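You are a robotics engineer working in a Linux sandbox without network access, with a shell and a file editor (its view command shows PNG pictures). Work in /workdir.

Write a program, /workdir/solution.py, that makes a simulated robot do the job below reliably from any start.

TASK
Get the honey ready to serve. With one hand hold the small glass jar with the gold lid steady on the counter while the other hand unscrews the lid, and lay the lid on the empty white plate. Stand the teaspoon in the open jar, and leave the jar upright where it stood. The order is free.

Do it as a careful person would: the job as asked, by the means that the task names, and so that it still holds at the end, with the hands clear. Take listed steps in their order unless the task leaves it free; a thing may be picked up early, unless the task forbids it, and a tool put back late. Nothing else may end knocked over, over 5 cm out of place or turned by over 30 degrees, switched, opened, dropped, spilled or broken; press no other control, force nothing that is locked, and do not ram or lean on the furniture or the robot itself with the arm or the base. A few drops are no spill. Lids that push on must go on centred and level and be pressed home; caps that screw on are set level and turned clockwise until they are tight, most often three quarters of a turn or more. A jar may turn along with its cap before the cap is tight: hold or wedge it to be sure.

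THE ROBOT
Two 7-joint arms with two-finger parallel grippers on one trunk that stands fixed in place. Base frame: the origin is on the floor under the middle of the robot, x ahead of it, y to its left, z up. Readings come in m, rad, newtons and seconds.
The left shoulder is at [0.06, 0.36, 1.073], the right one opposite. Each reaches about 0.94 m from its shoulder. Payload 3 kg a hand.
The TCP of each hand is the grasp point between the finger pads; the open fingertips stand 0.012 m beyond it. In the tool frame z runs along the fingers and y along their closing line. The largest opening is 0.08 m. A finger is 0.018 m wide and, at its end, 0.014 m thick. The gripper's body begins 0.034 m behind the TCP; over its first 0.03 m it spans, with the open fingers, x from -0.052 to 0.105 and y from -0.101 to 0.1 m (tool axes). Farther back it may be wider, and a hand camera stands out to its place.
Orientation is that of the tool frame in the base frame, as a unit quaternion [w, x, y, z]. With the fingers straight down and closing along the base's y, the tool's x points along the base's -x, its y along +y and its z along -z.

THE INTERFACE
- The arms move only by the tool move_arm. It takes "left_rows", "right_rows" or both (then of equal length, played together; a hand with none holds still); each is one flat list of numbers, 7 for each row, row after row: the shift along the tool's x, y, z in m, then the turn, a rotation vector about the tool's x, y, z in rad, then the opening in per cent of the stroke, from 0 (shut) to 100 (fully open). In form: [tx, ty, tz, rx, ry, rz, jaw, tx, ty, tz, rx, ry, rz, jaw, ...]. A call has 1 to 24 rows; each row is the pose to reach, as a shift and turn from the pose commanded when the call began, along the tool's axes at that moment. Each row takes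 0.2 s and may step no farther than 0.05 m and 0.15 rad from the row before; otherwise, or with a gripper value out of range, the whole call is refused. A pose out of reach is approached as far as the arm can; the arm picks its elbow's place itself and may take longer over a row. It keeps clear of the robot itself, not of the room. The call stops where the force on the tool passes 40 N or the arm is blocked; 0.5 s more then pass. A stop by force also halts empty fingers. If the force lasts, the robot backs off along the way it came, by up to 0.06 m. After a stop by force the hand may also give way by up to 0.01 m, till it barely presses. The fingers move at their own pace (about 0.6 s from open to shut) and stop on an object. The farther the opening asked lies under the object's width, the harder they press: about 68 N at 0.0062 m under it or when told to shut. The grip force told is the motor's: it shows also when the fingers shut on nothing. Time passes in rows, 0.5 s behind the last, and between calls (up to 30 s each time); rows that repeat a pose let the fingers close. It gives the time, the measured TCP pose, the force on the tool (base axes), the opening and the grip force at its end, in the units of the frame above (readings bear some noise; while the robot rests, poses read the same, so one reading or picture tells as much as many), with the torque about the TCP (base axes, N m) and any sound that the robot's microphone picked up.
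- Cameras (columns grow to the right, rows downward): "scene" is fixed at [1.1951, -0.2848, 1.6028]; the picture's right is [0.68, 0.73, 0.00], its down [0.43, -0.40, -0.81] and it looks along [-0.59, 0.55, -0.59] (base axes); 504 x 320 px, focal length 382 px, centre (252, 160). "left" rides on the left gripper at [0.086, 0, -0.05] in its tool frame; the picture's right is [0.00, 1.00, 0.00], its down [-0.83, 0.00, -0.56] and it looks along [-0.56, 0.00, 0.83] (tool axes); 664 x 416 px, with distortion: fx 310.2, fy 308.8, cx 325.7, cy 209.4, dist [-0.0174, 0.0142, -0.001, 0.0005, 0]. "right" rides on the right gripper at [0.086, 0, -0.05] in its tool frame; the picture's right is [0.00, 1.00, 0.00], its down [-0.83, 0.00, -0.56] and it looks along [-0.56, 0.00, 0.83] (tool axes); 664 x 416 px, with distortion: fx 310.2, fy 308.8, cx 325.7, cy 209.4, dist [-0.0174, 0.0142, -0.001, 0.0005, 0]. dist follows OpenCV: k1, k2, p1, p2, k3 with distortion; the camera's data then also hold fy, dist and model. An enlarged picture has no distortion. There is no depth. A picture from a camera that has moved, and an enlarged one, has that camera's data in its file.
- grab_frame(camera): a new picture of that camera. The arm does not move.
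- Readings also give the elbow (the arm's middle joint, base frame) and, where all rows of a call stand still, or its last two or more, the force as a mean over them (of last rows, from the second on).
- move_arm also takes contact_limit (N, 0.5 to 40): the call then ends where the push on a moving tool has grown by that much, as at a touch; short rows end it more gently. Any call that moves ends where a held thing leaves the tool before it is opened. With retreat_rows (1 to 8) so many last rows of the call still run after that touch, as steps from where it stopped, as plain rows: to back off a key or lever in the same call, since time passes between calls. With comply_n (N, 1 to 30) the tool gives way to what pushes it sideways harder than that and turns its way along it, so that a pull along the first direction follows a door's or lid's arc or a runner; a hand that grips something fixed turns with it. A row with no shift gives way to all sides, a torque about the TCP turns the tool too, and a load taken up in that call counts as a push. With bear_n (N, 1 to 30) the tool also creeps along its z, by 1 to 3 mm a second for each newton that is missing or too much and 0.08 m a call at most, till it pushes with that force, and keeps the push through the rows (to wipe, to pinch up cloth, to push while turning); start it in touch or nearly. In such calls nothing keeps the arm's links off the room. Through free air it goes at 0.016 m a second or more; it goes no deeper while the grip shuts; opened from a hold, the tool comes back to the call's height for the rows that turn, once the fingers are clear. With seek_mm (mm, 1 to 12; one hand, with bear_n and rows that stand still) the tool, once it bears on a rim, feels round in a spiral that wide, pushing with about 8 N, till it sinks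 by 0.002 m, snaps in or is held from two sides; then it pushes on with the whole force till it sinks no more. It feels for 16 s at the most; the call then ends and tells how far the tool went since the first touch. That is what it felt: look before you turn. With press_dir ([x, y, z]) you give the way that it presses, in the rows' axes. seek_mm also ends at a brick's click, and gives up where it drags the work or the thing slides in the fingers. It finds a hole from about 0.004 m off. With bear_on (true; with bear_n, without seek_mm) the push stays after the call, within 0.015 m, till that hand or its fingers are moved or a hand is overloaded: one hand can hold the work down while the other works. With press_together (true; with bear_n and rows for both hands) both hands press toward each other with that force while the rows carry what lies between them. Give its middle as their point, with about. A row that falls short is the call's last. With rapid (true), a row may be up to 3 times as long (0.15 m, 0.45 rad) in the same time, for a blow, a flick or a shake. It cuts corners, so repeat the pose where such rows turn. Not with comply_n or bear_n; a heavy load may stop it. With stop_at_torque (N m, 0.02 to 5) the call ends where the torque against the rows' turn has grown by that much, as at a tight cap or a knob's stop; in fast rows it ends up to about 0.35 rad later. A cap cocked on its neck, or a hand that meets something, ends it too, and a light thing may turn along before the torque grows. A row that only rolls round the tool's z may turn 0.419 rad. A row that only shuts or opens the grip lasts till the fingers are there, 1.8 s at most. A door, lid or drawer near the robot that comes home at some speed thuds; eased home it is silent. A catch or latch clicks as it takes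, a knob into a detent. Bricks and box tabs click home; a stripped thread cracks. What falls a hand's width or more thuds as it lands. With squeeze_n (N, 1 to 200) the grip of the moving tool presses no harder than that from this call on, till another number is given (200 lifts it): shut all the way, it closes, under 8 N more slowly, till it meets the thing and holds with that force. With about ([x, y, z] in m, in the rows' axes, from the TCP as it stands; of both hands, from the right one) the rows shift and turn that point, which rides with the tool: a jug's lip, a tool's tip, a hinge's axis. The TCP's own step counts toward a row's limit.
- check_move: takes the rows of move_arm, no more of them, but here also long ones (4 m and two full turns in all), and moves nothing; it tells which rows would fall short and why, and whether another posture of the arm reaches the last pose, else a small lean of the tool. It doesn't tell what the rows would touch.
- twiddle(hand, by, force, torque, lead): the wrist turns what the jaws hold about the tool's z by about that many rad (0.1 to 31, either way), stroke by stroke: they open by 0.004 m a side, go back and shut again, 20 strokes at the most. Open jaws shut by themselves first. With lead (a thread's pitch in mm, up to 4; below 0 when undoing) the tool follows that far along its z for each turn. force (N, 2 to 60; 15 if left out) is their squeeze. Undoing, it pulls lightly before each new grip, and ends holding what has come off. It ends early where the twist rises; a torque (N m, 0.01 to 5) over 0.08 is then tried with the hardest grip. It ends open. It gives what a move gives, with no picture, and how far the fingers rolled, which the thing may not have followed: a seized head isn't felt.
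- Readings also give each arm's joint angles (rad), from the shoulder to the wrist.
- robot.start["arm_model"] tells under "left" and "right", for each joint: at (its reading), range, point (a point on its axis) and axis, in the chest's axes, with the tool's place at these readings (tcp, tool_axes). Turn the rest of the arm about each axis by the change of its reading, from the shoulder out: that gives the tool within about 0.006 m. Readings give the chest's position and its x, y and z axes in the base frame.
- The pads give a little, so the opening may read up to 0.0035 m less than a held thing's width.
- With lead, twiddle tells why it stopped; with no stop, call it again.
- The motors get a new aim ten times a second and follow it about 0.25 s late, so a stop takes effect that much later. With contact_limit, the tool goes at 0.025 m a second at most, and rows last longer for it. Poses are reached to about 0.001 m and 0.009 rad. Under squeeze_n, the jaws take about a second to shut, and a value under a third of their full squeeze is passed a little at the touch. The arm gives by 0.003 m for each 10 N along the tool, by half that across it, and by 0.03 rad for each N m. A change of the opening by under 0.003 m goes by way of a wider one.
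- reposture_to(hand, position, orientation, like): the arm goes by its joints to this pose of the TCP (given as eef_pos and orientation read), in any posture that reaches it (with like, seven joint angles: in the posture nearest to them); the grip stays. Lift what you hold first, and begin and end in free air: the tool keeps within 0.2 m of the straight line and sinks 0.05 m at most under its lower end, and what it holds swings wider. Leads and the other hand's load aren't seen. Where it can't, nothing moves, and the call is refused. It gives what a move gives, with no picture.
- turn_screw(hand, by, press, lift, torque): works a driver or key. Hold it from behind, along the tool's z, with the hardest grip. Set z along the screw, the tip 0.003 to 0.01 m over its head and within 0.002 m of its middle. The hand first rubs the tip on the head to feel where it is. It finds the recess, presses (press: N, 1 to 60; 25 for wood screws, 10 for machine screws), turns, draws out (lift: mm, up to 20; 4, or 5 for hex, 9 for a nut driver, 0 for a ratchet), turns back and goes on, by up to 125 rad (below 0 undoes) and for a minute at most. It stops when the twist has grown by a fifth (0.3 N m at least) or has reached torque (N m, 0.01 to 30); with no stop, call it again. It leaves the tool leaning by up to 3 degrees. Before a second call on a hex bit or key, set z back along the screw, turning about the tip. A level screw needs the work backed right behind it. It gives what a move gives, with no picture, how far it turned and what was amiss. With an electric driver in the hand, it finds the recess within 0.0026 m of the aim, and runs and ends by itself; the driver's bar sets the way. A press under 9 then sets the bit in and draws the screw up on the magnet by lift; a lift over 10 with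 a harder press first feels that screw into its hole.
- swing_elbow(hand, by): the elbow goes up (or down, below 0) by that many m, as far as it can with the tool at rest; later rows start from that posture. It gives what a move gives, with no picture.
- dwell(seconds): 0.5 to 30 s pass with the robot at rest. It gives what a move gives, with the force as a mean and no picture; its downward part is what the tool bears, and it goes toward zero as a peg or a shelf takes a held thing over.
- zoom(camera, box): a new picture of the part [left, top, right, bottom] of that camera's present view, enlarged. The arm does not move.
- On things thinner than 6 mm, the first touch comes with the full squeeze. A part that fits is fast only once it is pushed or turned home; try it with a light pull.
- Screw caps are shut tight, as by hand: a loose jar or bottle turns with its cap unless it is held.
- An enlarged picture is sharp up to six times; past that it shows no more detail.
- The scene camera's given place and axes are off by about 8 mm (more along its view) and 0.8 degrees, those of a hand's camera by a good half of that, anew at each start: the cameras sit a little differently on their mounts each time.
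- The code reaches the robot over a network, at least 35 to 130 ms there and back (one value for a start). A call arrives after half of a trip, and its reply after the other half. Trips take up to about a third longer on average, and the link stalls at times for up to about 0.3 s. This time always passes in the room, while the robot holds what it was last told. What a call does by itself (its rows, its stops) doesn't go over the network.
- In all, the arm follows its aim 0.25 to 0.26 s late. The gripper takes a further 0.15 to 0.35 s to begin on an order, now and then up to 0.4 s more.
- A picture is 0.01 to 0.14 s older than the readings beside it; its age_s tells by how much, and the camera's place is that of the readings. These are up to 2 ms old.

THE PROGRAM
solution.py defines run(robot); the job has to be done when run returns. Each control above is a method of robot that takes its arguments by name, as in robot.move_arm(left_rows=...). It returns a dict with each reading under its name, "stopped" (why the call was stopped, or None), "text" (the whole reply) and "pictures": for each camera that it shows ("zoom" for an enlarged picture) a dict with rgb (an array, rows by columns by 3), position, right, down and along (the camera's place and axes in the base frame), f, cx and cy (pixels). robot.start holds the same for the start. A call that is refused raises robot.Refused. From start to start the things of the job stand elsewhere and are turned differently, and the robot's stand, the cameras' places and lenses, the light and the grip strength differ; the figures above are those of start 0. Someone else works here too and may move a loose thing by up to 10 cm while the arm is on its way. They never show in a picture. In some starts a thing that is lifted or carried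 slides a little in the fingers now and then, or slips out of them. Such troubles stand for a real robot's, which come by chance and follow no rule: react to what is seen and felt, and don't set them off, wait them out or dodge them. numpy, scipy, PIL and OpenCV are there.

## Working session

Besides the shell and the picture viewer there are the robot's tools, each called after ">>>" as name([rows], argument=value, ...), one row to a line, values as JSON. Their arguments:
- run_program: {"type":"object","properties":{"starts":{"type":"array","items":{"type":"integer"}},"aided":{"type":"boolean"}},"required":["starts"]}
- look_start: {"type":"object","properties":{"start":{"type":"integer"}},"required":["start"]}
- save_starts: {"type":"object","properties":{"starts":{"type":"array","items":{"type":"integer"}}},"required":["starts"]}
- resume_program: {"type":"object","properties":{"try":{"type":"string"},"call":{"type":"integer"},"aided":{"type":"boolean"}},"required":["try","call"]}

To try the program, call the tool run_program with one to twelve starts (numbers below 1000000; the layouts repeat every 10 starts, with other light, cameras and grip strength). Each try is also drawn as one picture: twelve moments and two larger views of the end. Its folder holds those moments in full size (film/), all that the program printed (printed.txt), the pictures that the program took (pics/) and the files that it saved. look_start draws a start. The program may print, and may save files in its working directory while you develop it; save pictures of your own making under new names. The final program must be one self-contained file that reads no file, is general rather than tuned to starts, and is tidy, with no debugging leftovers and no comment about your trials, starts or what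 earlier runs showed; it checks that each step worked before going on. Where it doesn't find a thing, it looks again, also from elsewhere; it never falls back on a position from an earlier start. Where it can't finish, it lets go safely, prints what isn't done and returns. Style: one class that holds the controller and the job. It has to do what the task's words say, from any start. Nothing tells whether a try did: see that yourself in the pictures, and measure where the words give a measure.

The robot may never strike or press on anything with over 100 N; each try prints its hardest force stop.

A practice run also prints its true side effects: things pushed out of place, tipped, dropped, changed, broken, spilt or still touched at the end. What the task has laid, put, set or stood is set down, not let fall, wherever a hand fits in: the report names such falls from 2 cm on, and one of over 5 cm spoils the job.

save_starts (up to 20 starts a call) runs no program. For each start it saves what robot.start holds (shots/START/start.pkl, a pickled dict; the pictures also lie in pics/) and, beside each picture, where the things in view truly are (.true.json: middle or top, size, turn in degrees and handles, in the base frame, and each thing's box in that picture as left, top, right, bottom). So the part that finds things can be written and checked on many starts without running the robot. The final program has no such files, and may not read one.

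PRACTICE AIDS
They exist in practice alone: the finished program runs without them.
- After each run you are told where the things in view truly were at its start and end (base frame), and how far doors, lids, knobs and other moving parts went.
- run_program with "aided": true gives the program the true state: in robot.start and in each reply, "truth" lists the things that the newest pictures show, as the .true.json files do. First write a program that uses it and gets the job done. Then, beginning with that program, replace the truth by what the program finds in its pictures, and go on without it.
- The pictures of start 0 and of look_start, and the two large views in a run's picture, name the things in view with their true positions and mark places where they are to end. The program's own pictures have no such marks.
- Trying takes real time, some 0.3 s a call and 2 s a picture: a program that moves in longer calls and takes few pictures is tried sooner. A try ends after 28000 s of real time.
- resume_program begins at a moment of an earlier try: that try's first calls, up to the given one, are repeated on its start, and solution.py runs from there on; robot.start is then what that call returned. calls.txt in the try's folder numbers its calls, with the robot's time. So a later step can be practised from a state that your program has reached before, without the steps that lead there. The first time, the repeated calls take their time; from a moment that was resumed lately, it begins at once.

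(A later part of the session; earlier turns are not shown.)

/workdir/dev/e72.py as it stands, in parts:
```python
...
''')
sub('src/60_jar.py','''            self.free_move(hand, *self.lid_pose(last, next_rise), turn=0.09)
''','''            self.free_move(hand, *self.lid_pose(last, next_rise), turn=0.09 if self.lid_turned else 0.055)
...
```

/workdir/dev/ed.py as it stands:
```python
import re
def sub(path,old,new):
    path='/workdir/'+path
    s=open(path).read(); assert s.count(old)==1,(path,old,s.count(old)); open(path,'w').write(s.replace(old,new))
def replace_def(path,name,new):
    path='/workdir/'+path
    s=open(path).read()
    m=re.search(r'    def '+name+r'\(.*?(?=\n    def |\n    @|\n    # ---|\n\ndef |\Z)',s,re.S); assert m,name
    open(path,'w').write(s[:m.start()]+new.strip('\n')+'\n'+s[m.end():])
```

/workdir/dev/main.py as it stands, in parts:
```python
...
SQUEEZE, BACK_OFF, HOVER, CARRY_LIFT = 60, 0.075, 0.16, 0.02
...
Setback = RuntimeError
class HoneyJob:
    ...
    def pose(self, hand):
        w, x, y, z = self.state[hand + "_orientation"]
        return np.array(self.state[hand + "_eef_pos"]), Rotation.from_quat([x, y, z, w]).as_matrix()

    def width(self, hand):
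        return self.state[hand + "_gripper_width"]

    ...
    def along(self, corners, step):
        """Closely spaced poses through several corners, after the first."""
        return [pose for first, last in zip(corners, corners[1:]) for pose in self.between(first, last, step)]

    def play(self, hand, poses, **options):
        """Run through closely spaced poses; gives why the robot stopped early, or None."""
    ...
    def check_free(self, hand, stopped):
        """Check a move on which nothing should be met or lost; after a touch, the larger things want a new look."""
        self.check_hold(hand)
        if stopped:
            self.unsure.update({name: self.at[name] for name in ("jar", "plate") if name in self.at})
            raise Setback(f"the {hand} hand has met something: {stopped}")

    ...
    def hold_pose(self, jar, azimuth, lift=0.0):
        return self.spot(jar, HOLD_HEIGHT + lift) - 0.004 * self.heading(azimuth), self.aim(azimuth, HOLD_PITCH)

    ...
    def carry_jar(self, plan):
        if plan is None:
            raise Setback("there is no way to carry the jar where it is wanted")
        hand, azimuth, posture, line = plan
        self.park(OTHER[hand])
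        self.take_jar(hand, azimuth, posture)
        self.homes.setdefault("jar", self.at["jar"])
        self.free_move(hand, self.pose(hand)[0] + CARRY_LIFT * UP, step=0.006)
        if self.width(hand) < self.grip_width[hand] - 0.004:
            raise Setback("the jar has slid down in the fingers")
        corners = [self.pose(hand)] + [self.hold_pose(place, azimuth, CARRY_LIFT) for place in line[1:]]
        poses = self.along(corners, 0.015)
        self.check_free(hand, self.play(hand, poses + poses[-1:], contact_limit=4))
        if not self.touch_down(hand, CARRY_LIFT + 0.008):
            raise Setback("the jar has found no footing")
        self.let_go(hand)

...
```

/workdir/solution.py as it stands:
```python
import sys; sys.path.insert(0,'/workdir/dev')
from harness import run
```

```bash
cd /workdir; cat src/70_spoon.py src/80_plate.py src/90_job.py
```

```text
    # ----------------------------------------------------------- the spoon

    def spoon_grasp(self, lean, camera_up, back, skew):
        """The pose with the fingers' lowest corners on the counter by the handle's end, the tip in it, the opening."""
        azimuth, back = self.at["spoon"][2], max(back - 0.01, 0.032) if skew else back
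        tool = self.aim(azimuth + skew, 90 - lean, camera_up)
        corner = np.array([-FINGER_HALF_WIDTH if camera_up else FINGER_HALF_WIDTH, 0, FINGER_TIP])
        to_tip = (back + SPOON_LENGTH / 2) * self.heading(azimuth + (skew + 90) % 180 - 90) + 0.004 * UP
        place = self.spot(self.at["spoon"]) - back * self.heading(azimuth) - tool @ corner
        return place, tool, corner + tool.T @ to_tip, 0.03 + 0.04 * abs(self.heading(skew)[1])

    def drag(self, skew):
        """Fingers that come askew only turn the spoon into line and draw it this far, for the next try."""
        return (0.002 * UP - 0.05 * self.heading(self.at["spoon"][2] + skew)) * bool(skew % 180)

    def spoon_on_plate(self):
        return bool(self.apart("plate", self.at["spoon"]) < PLATE_RADIUS + 0.02)

    def plan_picking(self, hands, grips, rate_use):
        """Hand, grip and first posture to pick the spoon up, or None; rate_use(hand, tip) rates what is to follow."""
        touching = ("spoon", "counter") + ("plate",) * self.spoon_on_plate()
        use = functools.cache(lambda hand, *grip: rate_use(hand, self.spoon_grasp(*grip)[2]))
        for skews in SKEWS:
            plans = []
            for hand, (rank, grip), skew in itertools.product(hands, enumerate(grips), skews):
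                place, tool, _, opening = self.spoon_grasp(*grip, skew)
                sights = [self.aim(self.at["spoon"][2] + skew, pitch, grip[1])
                          for pitch in ((58, 75, 40) if grip[1] else (85,))]
                paths = [[self.viewpoint(self.spot(self.at["spoon"]), sight, 0.24), (place + 0.06 * UP, tool),
                          (place, tool), (place + self.drag(skew), tool)] for sight in sights]
                scores, postures = self.rate(hand, paths, touching=touching, jaw=opening, other=False)
                usefulness = use(hand, *grip, 180 * (abs(skew) > 90)) if scores.max() > 0 else -1
                if usefulness > 0:
                    plans.append((scores.max() + usefulness - 0.1 * rank, hand, (*grip, skew),
                                  postures[scores.argmax(), 0]))
            if plans:
                return max(plans, key=lambda plan: plan[0])[1:]
        return None

    def pick_spoon(self, hand, grip, posture):
        self.park(OTHER[hand])
        self.travel(hand, posture)
        self.sight("spoon", self.look(hand))
        place, tool, tip, self.jaw[hand] = self.spoon_grasp(*grip)
        self.unsure["spoon"] = self.at["spoon"][:2]
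        self.free_move(hand, place + 0.06 * UP, tool)
        self.free_move(hand, place + (0.007 + PLATE_HEIGHT * self.spoon_on_plate()) * UP, tool, step=0.004,
                       contact_limit=4)
        self.touch_down(hand, self.pose(hand)[0][2] - place[2] + 0.006, step=0.0006)
        drag = self.drag(grip[-1])
        if drag.any():
            self.set_jaw(hand, 0.0035, squeeze=6)
            self.shift(hand, drag, step=0.005, contact_limit=8)
            self.unsure["spoon"] = self.at["spoon"][:2] + drag[:2]
            del self.things["spoon"]
            return self.let_go(hand)
        # The fingers stop short of shutting at first, so that they don't crush a handle that rolls over.
        if any(self.set_jaw(hand, 0.0035, squeeze) < 0.005 for squeeze in (6, SQUEEZE)):
            self.false_spoons.append(self.at["spoon"])
            del self.things["spoon"]
            raise Setback("the fingers have not found the spoon's handle")
        self.grasp(hand, "spoon")
        del self.unsure["spoon"]
        self.carry_spoon(hand, tip)
        self.tries_with_spoon = 0
        self.lift_spoon(hand)

    def lift_spoon(self, hand):
        """Lift the spoon; from near the counter's edge it is first taken inward, just over the counter."""
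        place, tool = self.pose(hand)
        wanted = max(self.inward(place)[0], self.inward(place + tool @ self.spoon_in_hand)[0])
        ways = wanted * np.array([(ahead, aside, 0) for ahead in (1, 0.7, 0.4) for aside in (0, 0.5, -0.5, 1, -1)])
        paths = [[(place + 0.015 * UP + part * way, tool) for part in (0.25, 0.5, 0.75, 1)] for way in ways]
        choice = self.choose(hand, paths, merit=50 * ways[:, 0] - 10 * abs(ways[:, 1]), start=self.joints(hand),
                             touching=("counter",))
        way = ways[choice[0]] if choice else 0
        corners = [(place + step, tool) for step in (0, 0.015 * UP, 0.015 * UP + way, 0.06 * UP + way)]
        self.check_free(hand, self.play(hand, self.along(corners, 0.012) + corners[-1:]))

    def plan_drawing(self):
        """Hand, path and first posture to draw the spoon to open ground under the shut fingertips, or None."""
        way = self.spot((self.front + 0.2, 0)) - self.spot(self.at["spoon"])
        way *= min(1, 0.08 / np.linalg.norm(way))
        for along, hand in itertools.product((0.048, 0.02, -0.01, -0.04, -0.06), HANDS):
            point = self.spot(self.at["spoon"], 0.024) + along * self.heading(self.at["spoon"][2])
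            tools = [self.aim(self.bearing(hand, point) + turn, pitch) for turn in (0, -30, 30) for pitch in (42, 60)]
            paths = [[(point + step, tool) for step in (0.08 * UP, 0 * UP, way / 2, way)] for tool in tools]
            choice = self.choose(hand, paths, touching=("spoon", "plate", "counter"), jaw=0, other=False)
            if choice is not None:
                return hand, paths[choice[0]], choice[1][0]
        return None

    def draw_spoon(self):
        plan = self.plan_drawing()
        if plan is None:
            carrying = self.plan_making_room(self.plan_drawing)
            if carrying is None:
                raise Setback("the spoon is out of reach")
            return self.carry_jar(carrying)
        hand, (_, (first, tool), _, (last, _)), posture = plan
        self.park(OTHER[hand])
        self.travel(hand, posture)
        self.jaw[hand] = 0
        self.free_move(hand, first + 0.025 * UP, tool, step=0.01)
        self.unsure["spoon"] = self.at["spoon"][:2] + (last - first)[:2]
        if self.touch_down(hand, 0.045):
            here = self.pose(hand)
            self.play(hand, [here] * 4 + self.between(here, (here[0] + last - first, tool), 0.005), bear_n=4,
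                      press_dir=(-tool.T @ UP).tolist())
        del self.things["spoon"]
        self.let_go(hand)

    def standing_path(self, tip, azimuth):
        """Poses that bring the upright spoon over the jar from clear of the edge, lower it in and back off."""
        angle = np.degrees(np.arctan2(*tip[::2]))
        tool = self.aim(azimuth, 92 - abs(angle), angle < 0)
        place = self.spot(self.at["jar"], JAR_FLOOR) - 0.004 * self.heading(azimuth) - tool @ tip
        aside = place - 0.09 * self.heading(azimuth)
        aside += self.inward(aside)
        return [(point + height * UP, tool) for point, height in (
            (aside, 0.045), (aside, 0.115), (place, 0.115), (place, 0.06))] + self.way_in(place, tool)[::-1]

    def plan_standing(self, hand, tip):
        """Score, azimuth and postures of the best way to stand the spoon, crosswise if it can be."""
        azimuths = -SIDE[hand] * np.arange(-60, 136, 15)
        paths = [self.standing_path(tip, azimuth) for azimuth in azimuths]
        scores, postures = self.rate(hand, paths, seeds=8, touching=("jar", "counter"), other=False)
        scores[self.comfort(hand, postures[:, 0], other=False) < 0] = -1
        scores += (scores > 0) * (2 + 0.5 * np.cos(np.radians(azimuths + 75 * SIDE[hand])))
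        return scores.max(), azimuths[scores.argmax()], postures[scores.argmax()]

    def post_watcher(self, watcher, azimuth, postures):
        """Bring the free hand's camera to where it sees the jar past the waiting spoon, best aslant from the front."""
        ways = list(itertools.product((-140, -125, -110, -95, -80, 80, 95, 110, 125, 140), (15, 0)))
        paths = [[self.viewpoint(self.spot(self.at["jar"], JAR_HEIGHT + 0.04), self.aim(azimuth + turn, pitch), 0.3)]
                 for turn, pitch in ways]
        scores, trails = self.rate(watcher, paths, other=postures[0])
        for posture in postures[1:5]:
            scores[self.comfort(watcher, trails[:, 0], other=posture) < 0] = -1
        if scores.max() <= 0:
            raise Setback("the other hand can't watch the jar")
        to_jar = self.spot(self.at["jar"]) - self.pose(OTHER[watcher])[0]
        merit = np.array([min(to_jar @ self.heading(azimuth + turn - 90 * np.sign(turn)), 0.07) / 0.015
                          - abs(abs(turn) - 120) / 30 for turn, _ in ways])
        merit += self.rng.uniform(0, self.tries_with_spoon - 1, len(ways))
        self.travel(watcher, trails[np.argmax(np.where(scores > 0, scores + merit, -np.inf)), 0])

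    def sight_tip(self, hand, empty, view):
        """See how the spoon lies in the fingers; gives how far its tip is from where it was thought to be."""
        expected, tip = self.spoon_in_hand, self.find_held_tip(empty, view, self.pose(hand))
        self.check_hold(hand)
        if tip is None:
            raise Setback("the spoon is not to be seen in the hand")
        self.carry_spoon(hand, tip)
        return np.linalg.norm(tip - expected)

    def aim_spoon(self, hand, azimuth):
        """Bring the tip over the jar's mouth, as the other hand's camera sees it; gives the pose at the bottom."""
        empty = self.look(OTHER[hand])
        self.sight("jar", empty)
        path = self.standing_path(self.spoon_in_hand, azimuth)
        self.free_move(hand, *path[1])
        for _ in range(3):
            self.free_move(hand, *path[2])
            surprise = self.sight_tip(hand, empty, self.look(OTHER[hand]))
            path = self.standing_path(self.spoon_in_hand, azimuth)
            if self.choose(hand, [path[2:]], start=self.joints(hand), touching=("jar", "counter")) is None:
                raise Setback("the spoon has turned too far in the fingers")
            if surprise < 0.015:
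                return path[4]
        raise Setback("the spoon keeps turning in the fingers")

    def plan_fetching(self):
        """A plan to pick the spoon up in a way that suits what it is wanted for next, or None."""
        if self.plate_is_next():
            return self.plan_picking([self.plate_hand()], [LEVER_GRIP], lambda hand, tip: min(
                self.plan_swing(hand, self.plate_nearer(by), tip, side, WIDEST_SWEEP, other=False)[0]
                for side in (-1, 1) for by in (0, 0.08)))
        return self.plan_picking(HANDS, SPOON_GRIPS, lambda hand, tip: self.plan_standing(hand, tip)[0])

    def fetch_spoon(self):
        """Pick the spoon up. If no grip suits, the jar is moved first, or else the spoon is laid down anew."""
        self.fetches += 1
        if self.fetches > MOST_FETCHES:
            raise Setback("the spoon has been fetched again and again to no avail")
        plan = self.plan_fetching()
        if plan is None:
            carrying = self.plan_making_room(lambda: self.plan_fetching() and (self.jar_open or self.plan_holding()))
            if carrying:
                return self.carry_jar(carrying)
            plan = self.plan_picking(HANDS, SPOON_GRIPS, lambda hand, tip: 1)
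        if plan:
            return self.pick_spoon(*plan)
        return self.draw_spoon() if self.apart("jar", self.at["spoon"]) > 0.2 else self.clear_jar_from("spoon")

    def stand_spoon(self):
        hand = self.holder_of("spoon")
        self.tries_with_spoon += 1
        score, azimuth, postures = self.plan_standing(hand, self.spoon_in_hand)
        if score < 0:
            return self.put_away()
        if self.tries_with_spoon > 1:
            self.park(OTHER[hand])
        self.travel(hand, postures[0])
        self.post_watcher(OTHER[hand], azimuth, postures)
        place, tool = self.aim_spoon(hand, azimuth)
        self.free_move(hand, place + 0.11 * UP, tool)
        if self.touch_down(hand, 0.085, step=0.005):
            raise Setback("the spoon has met the jar's rim")
        if not self.touch_down(hand, 0.045):
            raise Setback("the spoon has not met the jar's bottom")
        # The fingers must open above the rim, also where the spoon has slid up between them.
        self.shift(hand, np.clip(self.counter + JAR_HEIGHT + 0.02 - self.pose(hand)[0][2], 0, 0.012) * UP)
        self.let_go(hand)
        self.things["jar"].append((*self.at["jar"], 0.045, self.counter + SPOON_LENGTH))

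    # ----------------------------------------------------------- the plate
    # A plate that is beyond the hand's reach is walked nearer with the spoon, and pushed back with the lid on it.

    def swing_path(self, plate, tip, side, sweep, slant, dip):
        """Poses in which the edge of the spoon's bowl tips the plate onto its foot and swings it round that point.

        The fingers close along the load, so that the spoon doesn't turn between them.
        """
        azimuth = self.bearing(self.plate_hand(), self.at["plate"])
        outward = [self.heading(azimuth + 180 - side * angle) for angle in 15 + sweep * np.linspace(0.25, 1.25, 5)]
        way = (tip - SPOON_PIVOT) / np.linalg.norm(tip - SPOON_PIVOT)
        load = np.sign(slant) * (UP - 0.25 * outward[2])
        tool = Rotation.align_vectors([self.aim(azimuth + slant, dip)[:, 2], load], [way, (0, 1, 0)],
                                      weights=[np.inf, 1])[0].as_matrix()
        bowl = tool @ (tip - 0.014 * way + 0.003 * np.cross((0, 1, 0), way))
        arc = [self.spot(plate) + PLATE_FOOT * outward[0] + 0.042 * out - bowl for out in outward]
        places = ([arc[0] + 0.055 * UP - 0.14 * self.heading(azimuth), arc[0] + 0.04 * UP]
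                  + [place + 0.017 * UP for place in arc] + [arc[-1] + 0.045 * UP])
        return [(place, tool) for place in places]

    def plan_swing(self, hand, plate, tip, side, widest, **setting):
        """Score, path and first posture of the widest swing that the arm can make."""
        shapes = list(itertools.product(widest * np.array([1, 0.8, 0.62, 0.45]), (15, 25, 35), (32, 35, 38, 42)))
        paths = [self.swing_path(plate, tip, side, sweep, SIDE[hand] * slant, dip) for sweep, slant, dip in shapes]
        scores, postures = self.rate(hand, paths, seeds=8, touching=("plate", "spoon", "counter"), jaw=0, **setting)
        lowest = [min(place[2] + HAND_BALLS[:, :3] @ tool[2] - HAND_BALLS[:, 3]) for _, _, (place, tool), *_ in paths]
        scores[np.array(lowest) < self.counter + 0.012] = -1
        best = np.argmax((scores > 0) * (scores + np.array(shapes)[:, 0] / 15))
        self.debug = shapes[best]
        return scores[best], paths[best], postures[best, 0]

    def plate_is_next(self):
        most_turn = 12 if self.holder_of("spoon") else 18
        return not self.lid_laid() and (abs(self.plate_turned) > most_turn or self.plate_too_far())

    def plate_too_far(self):
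        """Whether the lid can't be laid; as long as the spoon is at hand, some reach to spare is asked for."""
        offs = (0, 0.024) if self.holder_of("spoon") else (0, 0.032)
        return self.plan_laying(self.plate_hand(), offs, other=False) is None

    def swing_plate(self):
        """Walk the plate one step nearer, on the side that undoes the turn it has got so far."""
        hand, side = self.holder_of("spoon"), 1 if self.plate_turned >= 0 else -1
        self.tries_with_spoon += 1
        widest = min(1.4 * abs(self.plate_turned) + (28 if self.plate_too_far() else 5), WIDEST_SWEEP)
        score, path, posture = self.plan_swing(hand, self.at["plate"], self.spoon_in_hand, side, widest)
        if score < 0:
            return self.put_away()
        self.travel(hand, posture)
        seen_at = self.at["plate"]
        empty = self.look_from_afar(seen_at)
        self.sight("plate", empty)
        self.free_move(hand, *path[1], step=0.015)
        self.sight_tip(hand, empty, self.look_from_afar(seen_at))
        before = self.at["plate"]
        score, path, _ = self.plan_swing(hand, before, self.spoon_in_hand, side, widest, start=self.joints(hand))
        if score < 0:
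            raise Setback("the spoon has turned too far in the fingers")
        self.homes.setdefault("plate", before)
        self.unsure["plate"] = before
        self.free_move(hand, *path[1], step=0.008, turn=0.06)
        if not self.touch_down(hand, 0.035):
            raise Setback("the spoon has not met the plate")
        sink = self.pose(hand)[0] - path[2][0] - 0.012 * UP
        arc = [self.pose(hand)] + [(place + sink, tool) for place, tool in path[2:-1]]
        self.play(hand, self.along(arc, 0.004), contact_limit=6)
        self.shift(hand, 0.025 * UP, step=0.003)
        after = self.find_plate([self.look_from_afar(before)], before)
        if after is not None and np.linalg.norm(after - before) < 1.4 * PLATE_FOOT:
            self.note("plate", after)
            self.plate_turned -= side * np.degrees(2 * np.arcsin(self.apart("plate", before) / 2 / PLATE_FOOT))
            if self.apart("plate", before) > 0.006:
                self.tries_with_spoon = self.fetches = 0
        self.check_hold(hand)

    def pushing_path(self, short, pitch):
        """Poses in which two fingertips push the plate by its rim to that far short of where it stood."""
        way = self.homes["plate"] - self.at["plate"]
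        azimuth = np.degrees(np.arctan2(*way[::-1]))
        ahead, tool = self.heading(azimuth), self.aim(azimuth, pitch)
        first = self.spot(self.at["plate"], 0.025) - (PLATE_RADIUS + 0.03) * ahead
        last = self.spot(self.homes["plate"], 0.025) - (PLATE_RADIUS + 0.01 + short) * ahead
        return ([(first + 0.12 * UP, tool)] + [(first + part * (last - first), tool) for part in (0, 0.5, 0.8, 1)]
                + self.way_in(last - 0.015 * ahead, tool)[::-1])

    def plan_pushing(self):
        """Shortfall and pitch of the push that takes the plate nearest to where it stood, and a posture; or None."""
        shapes = np.array(list(itertools.product(np.arange(0, HOME_SLACK["plate"] - 0.005, 0.004), (39, 42, 46))))
        choice = self.choose(self.plate_hand(), [self.pushing_path(*shape) for shape in shapes],
                             merit=-100 * shapes[:, 0], touching=("plate", "lid"), jaw=0.03, other=False)
        return choice and (shapes[choice[0]], choice[1][0])

    def push_plate_back(self):
        hand, plan = self.plate_hand(), self.plan_pushing()
        if plan is None:
            return self.carry_jar(self.plan_making_room(self.plan_pushing))
        shape, posture = plan
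        self.park(OTHER[hand])
        self.travel(hand, posture)
        self.sight("plate", self.look(hand))
        _, first, _, _, last, clear, *_ = self.pushing_path(*shape)
        self.jaw[hand] = 0.03
        self.free_move(hand, first[0] + 0.03 * UP, first[1], step=0.02)
        self.free_move(hand, *first, step=0.004, contact_limit=3)
        self.unsure.update(plate=self.homes["plate"], lid=self.homes["plate"])
        self.free_move(hand, *last, step=0.004, contact_limit=12)
        self.free_move(hand, *clear, step=0.006)
        self.let_go(hand)

    # ------------------------------------------------------------- the job

    def lid_laid(self):
        return self.lid_set_down and "lid" in self.things and self.apart("lid", self.at["plate"]) < 0.06

    def astray(self, name):
        return name in self.homes and self.apart(name, self.homes[name]) > HOME_SLACK[name]

    def release_jar(self):
        self.let_go(self.holder_of("jar"))

    def next_step(self):
        """What is to be done now, or None when all is done."""
        if not self.surveyed:
            return self.survey
        if self.holder_of("jar") and not self.holder_of("lid"):
            return self.release_jar
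        if self.unsure:
            return self.locate
        if self.holder_of("lid"):
            return self.lay_lid
        plate_next = self.plate_is_next()
        spoon_next = self.lid_laid() and not self.astray("plate") and not self.spoon_stands
        if self.holder_of("spoon"):
            if self.tries_with_spoon == 2 or not (plate_next or spoon_next):
                return self.put_away
            return self.swing_plate if plate_next else self.stand_spoon
        if plate_next or spoon_next:
            return self.fetch_spoon
        if not self.lid_laid():
            return self.pick_lid if self.jar_open else self.open_jar
        if not self.spoon_stands:
            return self.push_plate_back
        if self.astray("jar"):
            return self.return_jar
        return None if self.inspected else self.inspect

    def attempt(self, step, *arguments):
        """Run a step; tells whether it went through."""
        try:
            step(*arguments)
        except (Setback, ValueError, cv2.error, self.robot.Refused) as trouble:
            print(f"Setback: {trouble}")
            return False
        return True

    def wind_up(self):
        """Leave nothing in the hands, the things in their places if it can be, and the arms clear."""
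        self.attempt(self.recover)
        for hand in HANDS:
            if self.held[hand] and not self.attempt(self.put_away):
                self.attempt(self.touch_down, hand, 0.3)
                self.attempt(self.let_go, hand)
        for name, put_back in (("plate", self.push_plate_back), ("jar", self.return_jar)):
            if self.astray(name) and name not in self.unsure and not (self.attempt(put_back)
                                                                      and self.attempt(self.locate)):
                self.attempt(self.recover)
        for hand in HANDS:
            self.attempt(self.park, hand)

    def report(self):
        goals = {"unscrewing the lid": self.jar_open, "laying the lid on the plate": self.lid_laid(),
                 "standing the spoon in the jar": self.spoon_stands,
                 "leaving the jar where it stood": not self.astray("jar"),
                 "leaving the plate where it stood": not self.astray("plate"),
                 "a last look at it all": self.inspected and not self.unsure}
        undone = [goal for goal, done in goals.items() if not done]
        print("Not done: " + "; ".join(undone) + "." if undone else "The honey is ready to serve.")

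    def work(self):
        failures = 0
        for _ in range(MOST_STEPS):
            step = self.next_step()
            if step is None or failures == MOST_FAILURES_IN_A_ROW:
                break
            if self.attempt(step):
                failures = 0
            else:
                failures += 1
                self.attempt(self.recover)
        self.wind_up()
        self.report()


def run(robot):
    HoneyJob(robot).work()
```

```bash
cd /workdir/dev; cat > e74.py <<'EOF'
from ed import sub
sub('src/60_jar.py', '''        if self.width(hand) < self.grip_width[hand] - 0.004:
            raise Setback("the jar has slid down in the fingers")
        corners = [self.pose(hand)] + [self.hold_pose(place, azimuth, CARRY_LIFT) for place in line[1:]]
        poses = self.along(corners, 0.015)
        self.check_free(hand, self.play(hand, poses + poses[-1:], contact_limit=4))
''', '''        for first in range(1, len(line), 4):
            if self.width(hand) < self.grip_width[hand] - 0.0016:
                raise Setback("the jar has slid down in the fingers")
            corners = [self.hold_pose(place, azimuth, CARRY_LIFT) for place in line[first:first + 4]]
            poses = self.along([self.pose(hand)] + corners, 0.015)
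            self.check_free(hand, self.play(hand, poses + poses[-1:], contact_limit=4))
''')
EOF
python e74.py; cd ..; sh dev/build.sh; grep -n "has slid down" -B4 -A8 dev/main.py; cat dev/final.sh
```

```text
1092-        self.homes.setdefault("jar", self.at["jar"])
1093-        self.free_move(hand, self.pose(hand)[0] + CARRY_LIFT * UP, step=0.006)
1094-        for first in range(1, len(line), 4):
1095-            if self.width(hand) < self.grip_width[hand] - 0.0016:
1096:                raise Setback("the jar has slid down in the fingers")
1097-            corners = [self.hold_pose(place, azimuth, CARRY_LIFT) for place in line[first:first + 4]]
1098-            poses = self.along([self.pose(hand)] + corners, 0.015)
1099-            self.check_free(hand, self.play(hand, poses + poses[-1:], contact_limit=4))
1100-        if not self.touch_down(hand, CARRY_LIFT + 0.008):
1101-            raise Setback("the jar has found no footing")
1102-        self.let_go(hand)
1103-
1104-    def plan_making_room(self, suits):
#!/bin/bash
cd /workdir; cat src/*.py > dev/main.py; grep -v "self\.debug\|self\.maps" dev/main.py > solution.py
awk 'length>120{print "long line " FNR}' solution.py; python -c "import ast,sys; ast.parse(open('solution.py').read())" && wc -l solution.py; python -m pyflakes solution.py 2>/dev/null
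```

>>> run_program(starts=[412,132,442,452,411,421,429,423,428,420], aided=true)

```text
start 412: the program ran to its end; ended at 723 s after 415 calls; force stops 0; side effects: none; picture: runs/071_start412/film.png
truly, at the start (base frame, m): honey jar middle [0.844, 0.137, 0.973], turned -74.0 degrees; side plate middle [1.112, 0.196, 0.935], turned 111.0 degrees; teaspoon middle [0.677, -0.071, 0.932], turned -54.0 degrees; honey jar top [0.844, 0.137, 0.929], turned -74.0 degrees; lid middle [0.844, 0.137, 1.017], turned -74.0 degrees
truly, at the end (base frame, m): honey jar middle [0.846, 0.136, 0.973], turned -74.0 degrees; side plate middle [1.085, 0.2, 0.935], turned 112.0 degrees; teaspoon middle [0.847, 0.132, 0.991], turned 106.0 degrees; honey jar top [0.846, 0.136, 0.929], turned -74.0 degrees
The honey is ready to serve.
calls 415 cpu 38 TRUE lid-plate 0.000 h 0.013 tilt 0 | spoon-jar 0.004 h 0.066 | jar tilt 0

start 132: the program ran to its end; ended at 637 s after 385 calls; force stops 0; side effects: none; picture: runs/071_start132/film.png
truly, at the start (base frame, m): honey jar middle [0.844, 0.137, 0.973], turned -74.0 degrees; side plate middle [1.112, 0.196, 0.935], turned 111.0 degrees; teaspoon middle [0.677, -0.071, 0.932], turned -54.0 degrees; honey jar top [0.844, 0.137, 0.929], turned -74.0 degrees; lid middle [0.844, 0.137, 1.017], turned -74.0 degrees
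truly, at the end (base frame, m): honey jar middle [0.844, 0.14, 0.973], turned -74.0 degrees; side plate middle [1.089, 0.198, 0.935], turned 115.0 degrees; teaspoon middle [0.846, 0.136, 0.991], turned 93.0 degrees; honey jar top [0.844, 0.14, 0.929], turned -74.0 degrees
The honey is ready to serve.
calls 385 cpu 38 TRUE lid-plate 0.001 h 0.013 tilt 0 | spoon-jar 0.004 h 0.066 | jar tilt 0

start 442: the program ran to its end; ended at 681 s after 397 calls; force stops 0; side effects: none; picture: runs/071_start442/film.png
truly, at the start (base frame, m): honey jar middle [0.844, 0.137, 0.973], turned -74.0 degrees; side plate middle [1.112, 0.196, 0.935], turned 111.0 degrees; teaspoon middle [0.677, -0.071, 0.932], turned -54.0 degrees; honey jar top [0.844, 0.137, 0.929], turned -74.0 degrees; lid middle [0.844, 0.137, 1.017], turned -74.0 degrees
truly, at the end (base frame, m): honey jar middle [0.846, 0.139, 0.973], turned -75.0 degrees; side plate middle [1.081, 0.201, 0.935], turned 110.0 degrees; teaspoon middle [0.848, 0.125, 0.996], turned 103.0 degrees; honey jar top [0.846, 0.139, 0.929], turned -75.0 degrees
truly, parts that move: middle unit top drawer slides from 0 (shut) to 480 (open) mm: 0 at the start, 0 to 0 on the way, 0 at the end; middle unit second drawer slides from 0 (shut) to 480 (open) mm: 0 at the start, 0 to 0 on the way, 0 at the end
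The honey is ready to serve.
calls 397 cpu 35 TRUE lid-plate 0.002 h 0.013 tilt 0 | spoon-jar 0.014 h 0.071 | jar tilt 0

start 452: the program ran to its end; ended at 698 s after 426 calls; force stops 0; side effects: none; picture: runs/071_start452/film.png
truly, at the start (base frame, m): honey jar middle [0.844, 0.137, 0.973], turned -74.0 degrees; side plate middle [1.112, 0.196, 0.935], turned 111.0 degrees; teaspoon middle [0.677, -0.071, 0.932], turned -54.0 degrees; honey jar top [0.844, 0.137, 0.929], turned -74.0 degrees; lid middle [0.844, 0.137, 1.017], turned -74.0 degrees
truly, at the end (base frame, m): honey jar middle [0.844, 0.137, 0.973], turned -74.0 degrees; side plate middle [1.089, 0.198, 0.935], turned 95.0 degrees; teaspoon middle [0.842, 0.122, 0.997], turned 91.0 degrees; honey jar top [0.844, 0.137, 0.929], turned -74.0 degrees
The honey is ready to serve.
calls 426 cpu 36 TRUE lid-plate 0.001 h 0.013 tilt 0 | spoon-jar 0.015 h 0.072 | jar tilt 0

start 411: the program ran to its end; ended at 432 s after 253 calls; force stops 0; side effects: none; picture: runs/071_start411/film.png
truly, at the start (base frame, m): honey jar middle [0.809, 0.253, 0.973], turned 37.0 degrees; side plate middle [0.624, 0.606, 0.935], turned 6.0 degrees; teaspoon middle [0.568, -0.114, 0.932], turned -130.0 degrees; honey jar top [0.809, 0.253, 0.929], turned 37.0 degrees; lid middle [0.809, 0.253, 1.017], turned 37.0 degrees
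truly, at the end (base frame, m): honey jar middle [0.809, 0.252, 0.973], turned 46.0 degrees; side plate middle [0.624, 0.606, 0.935], turned 5.0 degrees; teaspoon middle [0.811, 0.236, 0.997], turned 106.0 degrees; honey jar top [0.809, 0.252, 0.929], turned 46.0 degrees; lid middle [0.622, 0.608, 0.938], turned 12.0 degrees
Setback: the left hand has met something: stopped in row 6 (left hand): the force on the tool changed by as much as was asked; the commanded pose now lies on the row's line, as far along as the tool got
Setback: the spoon has slipped out of the left hand
The honey is ready to serve.
calls 253 cpu 30 TRUE lid-plate 0.003 h 0.013 tilt 0 | spoon-jar 0.016 h 0.072 | jar tilt 0

start 421: the program ran to its end; ended at 387 s after 216 calls; force stops 0; side effects: none; picture: runs/071_start421/film.png
truly, at the start (base frame, m): honey jar middle [0.809, 0.253, 0.973], turned 37.0 degrees; side plate middle [0.624, 0.606, 0.935], turned 6.0 degrees; teaspoon middle [0.568, -0.114, 0.932], turned -130.0 degrees; honey jar top [0.809, 0.253, 0.929], turned 37.0 degrees; lid middle [0.809, 0.253, 1.017], turned 37.0 degrees
truly, at the end (base frame, m): honey jar middle [0.811, 0.251, 0.973], turned 39.0 degrees; side plate middle [0.624, 0.606, 0.935], turned 6.0 degrees; teaspoon middle [0.81, 0.247, 0.991], turned 74.0 degrees; honey jar top [0.811, 0.251, 0.929], turned 39.0 degrees; lid middle [0.624, 0.606, 0.938], turned -39.0 degrees
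Setback: the left hand has met something: stopped in row 7 (left hand): the force on the tool changed by as much as was asked; the commanded pose now lies on the row's line, as far along as the tool got
The honey is ready to serve.
calls 216 cpu 28 TRUE lid-plate 0.000 h 0.013 tilt 0 | spoon-jar 0.004 h 0.066 | jar tilt 0

start 429: the program ran to its end; ended at 394 s after 212 calls; force stops 0; side effects: none; picture: runs/071_start429/film.png
truly, at the start (base frame, m): honey jar middle [0.925, 0.08, 0.973], turned 115.0 degrees; side plate middle [0.871, 0.436, 0.935], turned 157.0 degrees; teaspoon middle [0.723, 0.094, 0.932], turned -73.0 degrees; honey jar top [0.925, 0.08, 0.929], turned 115.0 degrees
truly, at the end (base frame, m): honey jar middle [0.925, 0.078, 0.973], turned 109.0 degrees; side plate middle [0.871, 0.436, 0.935], turned 157.0 degrees; teaspoon middle [0.928, 0.065, 0.996], turned 109.0 degrees; honey jar top [0.925, 0.078, 0.929], turned 109.0 degrees
truly, parts that move: middle unit top drawer slides from 0 (shut) to 480 (open) mm: 0 at the start, 0 to 0 on the way, 0 at the end
The honey is ready to serve.
calls 212 cpu 26 TRUE lid-plate 0.000 h 0.013 tilt 0 | spoon-jar 0.013 h 0.071 | jar tilt 0

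start 423: the program ran to its end; ended at 241 s after 145 calls; force stops 0; side effects: none; picture: runs/071_start423/film.png
truly, at the start (base frame, m): honey jar middle [0.602, 0.001, 0.973], turned 156.0 degrees; side plate middle [0.8, 0.338, 0.935], turned 130.0 degrees; teaspoon middle [0.671, -0.314, 0.932], turned -96.0 degrees; honey jar top [0.602, 0.001, 0.929], turned 156.0 degrees; lid middle [0.602, 0.001, 1.017], turned 156.0 degrees
truly, at the end (base frame, m): honey jar middle [0.603, 0.001, 0.973], turned 157.0 degrees; side plate middle [0.8, 0.338, 0.935], turned 130.0 degrees; teaspoon middle [0.607, 0.014, 0.996], turned -100.0 degrees; honey jar top [0.603, 0.001, 0.929], turned 157.0 degrees
truly, parts that move: middle unit top drawer slides from 0 (shut) to 480 (open) mm: 0 at the start, 0 to 0 on the way, 0 at the end
The honey is ready to serve.
calls 145 cpu 23 TRUE lid-plate 0.002 h 0.013 tilt 0 | spoon-jar 0.014 h 0.071 | jar tilt 0

start 428: the program ran to its end; ended at 251 s after 144 calls; force stops 0; side effects: none; picture: runs/071_start428/film.png
truly, at the start (base frame, m): honey jar middle [0.732, 0.244, 0.973], turned -15.0 degrees; side plate middle [0.479, 0.44, 0.935], turned 63.0 degrees; teaspoon middle [0.472, -0.275, 0.932], turned 116.0 degrees; honey jar top [0.732, 0.244, 0.929], turned -15.0 degrees; lid middle [0.732, 0.244, 1.017], turned -15.0 degrees
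truly, at the end (base frame, m): honey jar middle [0.731, 0.245, 0.973], turned -15.0 degrees; side plate middle [0.479, 0.44, 0.935], turned 63.0 degrees; teaspoon middle [0.739, 0.256, 0.996], turned -125.0 degrees; honey jar top [0.731, 0.245, 0.929], turned -15.0 degrees; lid middle [0.478, 0.441, 0.938], turned -122.0 degrees
The honey is ready to serve.
calls 144 cpu 24 TRUE lid-plate 0.001 h 0.013 tilt 0 | spoon-jar 0.014 h 0.071 | jar tilt 0

start 420: the program ran to its end; ended at 264 s after 151 calls; force stops 0; side effects: none; picture: runs/071_start420/film.png
truly, at the start (base frame, m): honey jar middle [0.588, 0.189, 0.973], turned 48.0 degrees; side plate middle [0.951, 0.407, 0.935], turned -27.0 degrees; teaspoon middle [0.651, 0.026, 0.932], turned 31.0 degrees; honey jar top [0.588, 0.189, 0.929], turned 48.0 degrees; lid middle [0.588, 0.189, 1.017], turned 48.0 degrees
truly, at the end (base frame, m): honey jar middle [0.588, 0.189, 0.973], turned 48.0 degrees; side plate middle [0.951, 0.407, 0.935], turned -27.0 degrees
truly, parts that move: middle unit top drawer slides from 0 (shut) to 480 (open) mm: 0 at the start, 0 to 0 on the way, 0 at the end
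The honey is ready to serve.
calls 150 cpu 24 TRUE lid-plate 0.004 h 0.013 tilt 0 | spoon-jar 0.013 h 0.071 | jar tilt 0
```

```bash
cd /workdir; for s in 411 421; do echo == $s; grep -n "met something" -B14 -A8 runs/071_start$s/log.txt | cut -c1-260; done
```

```text
== 411
28-[41 66s] reposture_to left {} p [0.596  0.3091 1.1937] F [0.1, -0.3, -0.2] T [-0.03, 0.0, 0.0] w 0.08 clr [0.239 0.231] 
29-[42 68s] reposture_to left {} p [0.7698 0.3211 1.0846] F [0.3, 0.1, -0.8] T [-0.04, -0.04, 0.02] w 0.08 clr [0.123 0.072] 
30-[44 69s]     find_lid 1 -> [0.808  0.2536] score [0.91 0.63] err mm [-1.   0.6]
31-[45 70s] move_arm left {} p [0.7684 0.322  0.9946] F [0.5, -0.2, -0.5] T [0.0, 0.03, 0.0] w 0.08 clr [0.034 0.025] 
32-[47 72s]     find_lid 1 -> [0.8092 0.2512] score [0.92 0.51] err mm [ 0.2 -1.8]
33-[48 76s] move_arm left {'contact_limit': 5} p [0.807  0.2537 0.9846] F [0.2, -0.8, 0.3] T [0.0, 0.0, -0.02] w 0.08 clr [ 0.034 -0.   ] 
34-[49 77s] move_arm left {'squeeze_n': 60} p [0.8068 0.2536 0.985 ] F [-0.4, -0.2, 0.0] T [-0.09, 0.09, -0.01] w 0.0687 clr [ 0.035 -0.012] 
35-[49 77s]    TRUTH lid [0.808 0.252 1.018] 37.0 0
36-[50 79s] move_arm left {} p [0.8072 0.2541 1.005 ] F [0.3, 0.6, -1.3] T [0.03, 0.04, -0.03] w 0.0687 clr [ 0.056 -0.012] 
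37-[50 79s]    TRUTH honey jar [0.808 0.253 0.993] 37.0 1
38-[50 79s]    TRUTH lid [0.808 0.252 1.038] 37.0 1
39-[51 82s] move_arm left {'contact_limit': 4} p [0.779  0.2237 1.0054] F [1.9, -1.7, 1.9] T [-0.06, 0.0, 0.01] w 0.0608 clr [ 0.054 -0.012] ['stopped in row 6 (left hand): the force on the tool changed by as much']
40-[51 82s]    TRUTH honey jar [0.78  0.223 0.973] 40.0 0
41-[51 82s]    TRUTH lid [0.779 0.223 1.018] 40.0 0
42:[51 82s] SETBACK carry_jar the left hand has met something: stopped in row 6 (left hand): the force on the tool changed by as much as was asked; the commanded pose now lies on the row's line, as far along as the tool got
43:[51 82s] SETBACK open_jar the left hand has met something: stopped in row 6 (left hand): the force on the tool changed by as much as was asked; the commanded pose now lies on the row's line, as far along as the tool got
44-[51 82s] == recover [] 
45-[52 83s] move_arm left {'contact_limit': 2.5} p [0.7793 0.2235 1.0054] F [0.3, 0.5, 0.3] T [-0.03, 0.02, 0.0] w 0.0609 clr [ 0.055 -0.012] ['stopped in row 3 (left hand): the force on the tool changed by as much']
46-[53 84s] move_arm left {'squeeze_n': 200} p [0.7788 0.2244 1.0057] F [0.3, -0.1, 0.2] T [0.0, 0.0, -0.01] w 0.0787 clr [ 0.055 -0.012] 
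47-[54 86s] move_arm left {} p [0.7421 0.2881 1.0156] F [0.1, -0.1, 0.3] T [-0.06, -0.03, -0.02] w 0.0787 clr [0.059 0.019] 
48-[55 88s] move_arm left {} p [0.7425 0.2877 1.0848] F [-0.1, -0.3, 0.6] T [-0.01, -0.01, 0.01] w 0.0787 clr [0.128 0.057] 
49-[56 89s] move_arm left {'squeeze_n': 200} p [0.7424 0.2878 1.0846] F [-0.6, 0.5, 0.3] T [0.01, -0.01, -0.01] w 0.0787 clr [0.127 0.057] 
50-[56 89s] == locate [] ['jar', 'plate']
51-[57 91s] reposture_to left {} p [0.7654 0.2505 1.1306] F [-0.3, 0.7, 0.1] T [-0.01, 0.0, -0.01] w 0.0787 clr [0.157 0.093] 
== 421
197-[163 307s] reposture_to left {} p [0.7009 0.254  1.086 ] F [-0.5, 0.5, -0.3] T [-0.02, -0.01, 0.05] w 0.0801 clr [0.199 0.126] 
198-[164 309s] reposture_to left {} p [0.6649 0.1577 1.0847] F [1.0, -0.2, -0.2] T [0.02, 0.0, 0.02] w 0.0801 clr [0.134 0.037] 
199-[166 310s]     find_mouth 1 -> [0.6659 0.0797] score [0.36 0.12] err mm [ 0.9 -0.3]
200-[167 312s] move_arm left {} p [0.6654 0.1576 0.9944] F [-0.4, 0.6, -0.2] T [0.03, 0.03, 0.0] w 0.0801 clr [0.045 0.025] 
201-[169 313s]     find_mouth 1 -> [0.666  0.0798] score [0.29 0.22] err mm [ 1.  -0.2]
202-[170 317s] move_arm left {'contact_limit': 5} p [0.6664 0.0844 0.9851] F [0.6, -0.1, -0.5] T [0.03, -0.02, 0.0] w 0.0801 clr [ 0.035 -0.009] 
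203-[171 319s] move_arm left {'squeeze_n': 60} p [0.6664 0.0844 0.9853] F [-0.3, -0.1, -0.2] T [-0.01, -0.01, -0.01] w 0.069 clr [ 0.034 -0.012] 
204-[171 319s]    TRUTH teaspoon [0.667 0.076 0.991] 75.0 65
205-[172 321s] move_arm left {} p [0.6654 0.0842 1.0051] F [-0.3, -0.6, -2.4] T [0.01, -0.03, 0.03] w 0.069 clr [ 0.055 -0.012] 
206-[172 321s]    TRUTH honey jar [0.665 0.08  0.993] 36.0 0
207-[172 321s]    TRUTH teaspoon [0.666 0.076 1.011] 75.0 65
208-[173 324s] move_arm left {'contact_limit': 4} p [0.7007 0.1262 1.0056] F [1.0, 0.4, 1.1] T [-0.02, 0.06, 0.01] w 0.0615 clr [ 0.054 -0.002] ['stopped in row 7 (left hand): the force on the tool changed by as much']
209-[173 324s]    TRUTH honey jar [0.701 0.119 0.973] 38.0 0
210-[173 324s]    TRUTH teaspoon [0.699 0.116 0.991] 74.0 64
211:[173 324s] SETBACK carry_jar the left hand has met something: stopped in row 7 (left hand): the force on the tool changed by as much as was asked; the commanded pose now lies on the row's line, as far along as the tool got
212:[173 324s] SETBACK return_jar the left hand has met something: stopped in row 7 (left hand): the force on the tool changed by as much as was asked; the commanded pose now lies on the row's line, as far along as the tool got
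213-[173 324s] == recover [] 
214-[174 325s] move_arm left {'contact_limit': 2.5} p [0.7006 0.1263 1.0058] F [-0.2, 0.0, 1.1] T [0.02, 0.04, -0.02] w 0.0613 clr [ 0.055 -0.001] ['stopped in row 2 (left hand): the force on the tool changed by as much']
215-[175 327s] move_arm left {'squeeze_n': 200} p [0.7015 0.126  1.0057] F [0.1, 1.2, -0.3] T [-0.03, -0.01, 0.01] w 0.0792 clr [ 0.054 -0.008] 
216-[176 329s] move_arm left {} p [0.7002 0.2009 1.0156] F [0.2, 0.2, -0.4] T [-0.01, 0.0, -0.01] w 0.0792 clr [0.064 0.045] 
217-[177 331s] move_arm left {} p [0.7012 0.1994 1.0851] F [-0.3, -1.1, -0.4] T [0.01, -0.02, -0.01] w 0.0792 clr [0.134 0.067] 
218-[178 332s] move_arm left {'squeeze_n': 200} p [0.7012 0.1994 1.0849] F [-0.6, 0.0, -0.6] T [-0.02, -0.02, 0.02] w 0.0792 clr [0.133 0.066] 
219-[178 332s] == locate [] ['jar', 'plate']
220-[179 334s] reposture_to left {} p [0.7007 0.1695 1.1551] F [-0.3, 0.1, -0.6] T [0.0, -0.05, -0.01] w 0.0792 clr [0.197 0.086] 
```

```bash
cd /workdir; sh dev/final.sh; cp solution.py old/solution_072.py; rm -rf old/src_072; cp -r src old/src_072; grep -n "truth\|open(\|debug\|import" solution.py
```

```text
1654 solution.py
2:import functools
3:import itertools
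4:from types import SimpleNamespace
6:import cv2
7:import numpy as np
8:from scipy.optimize import least_squares
9:from scipy.spatial.transform import Rotation
```

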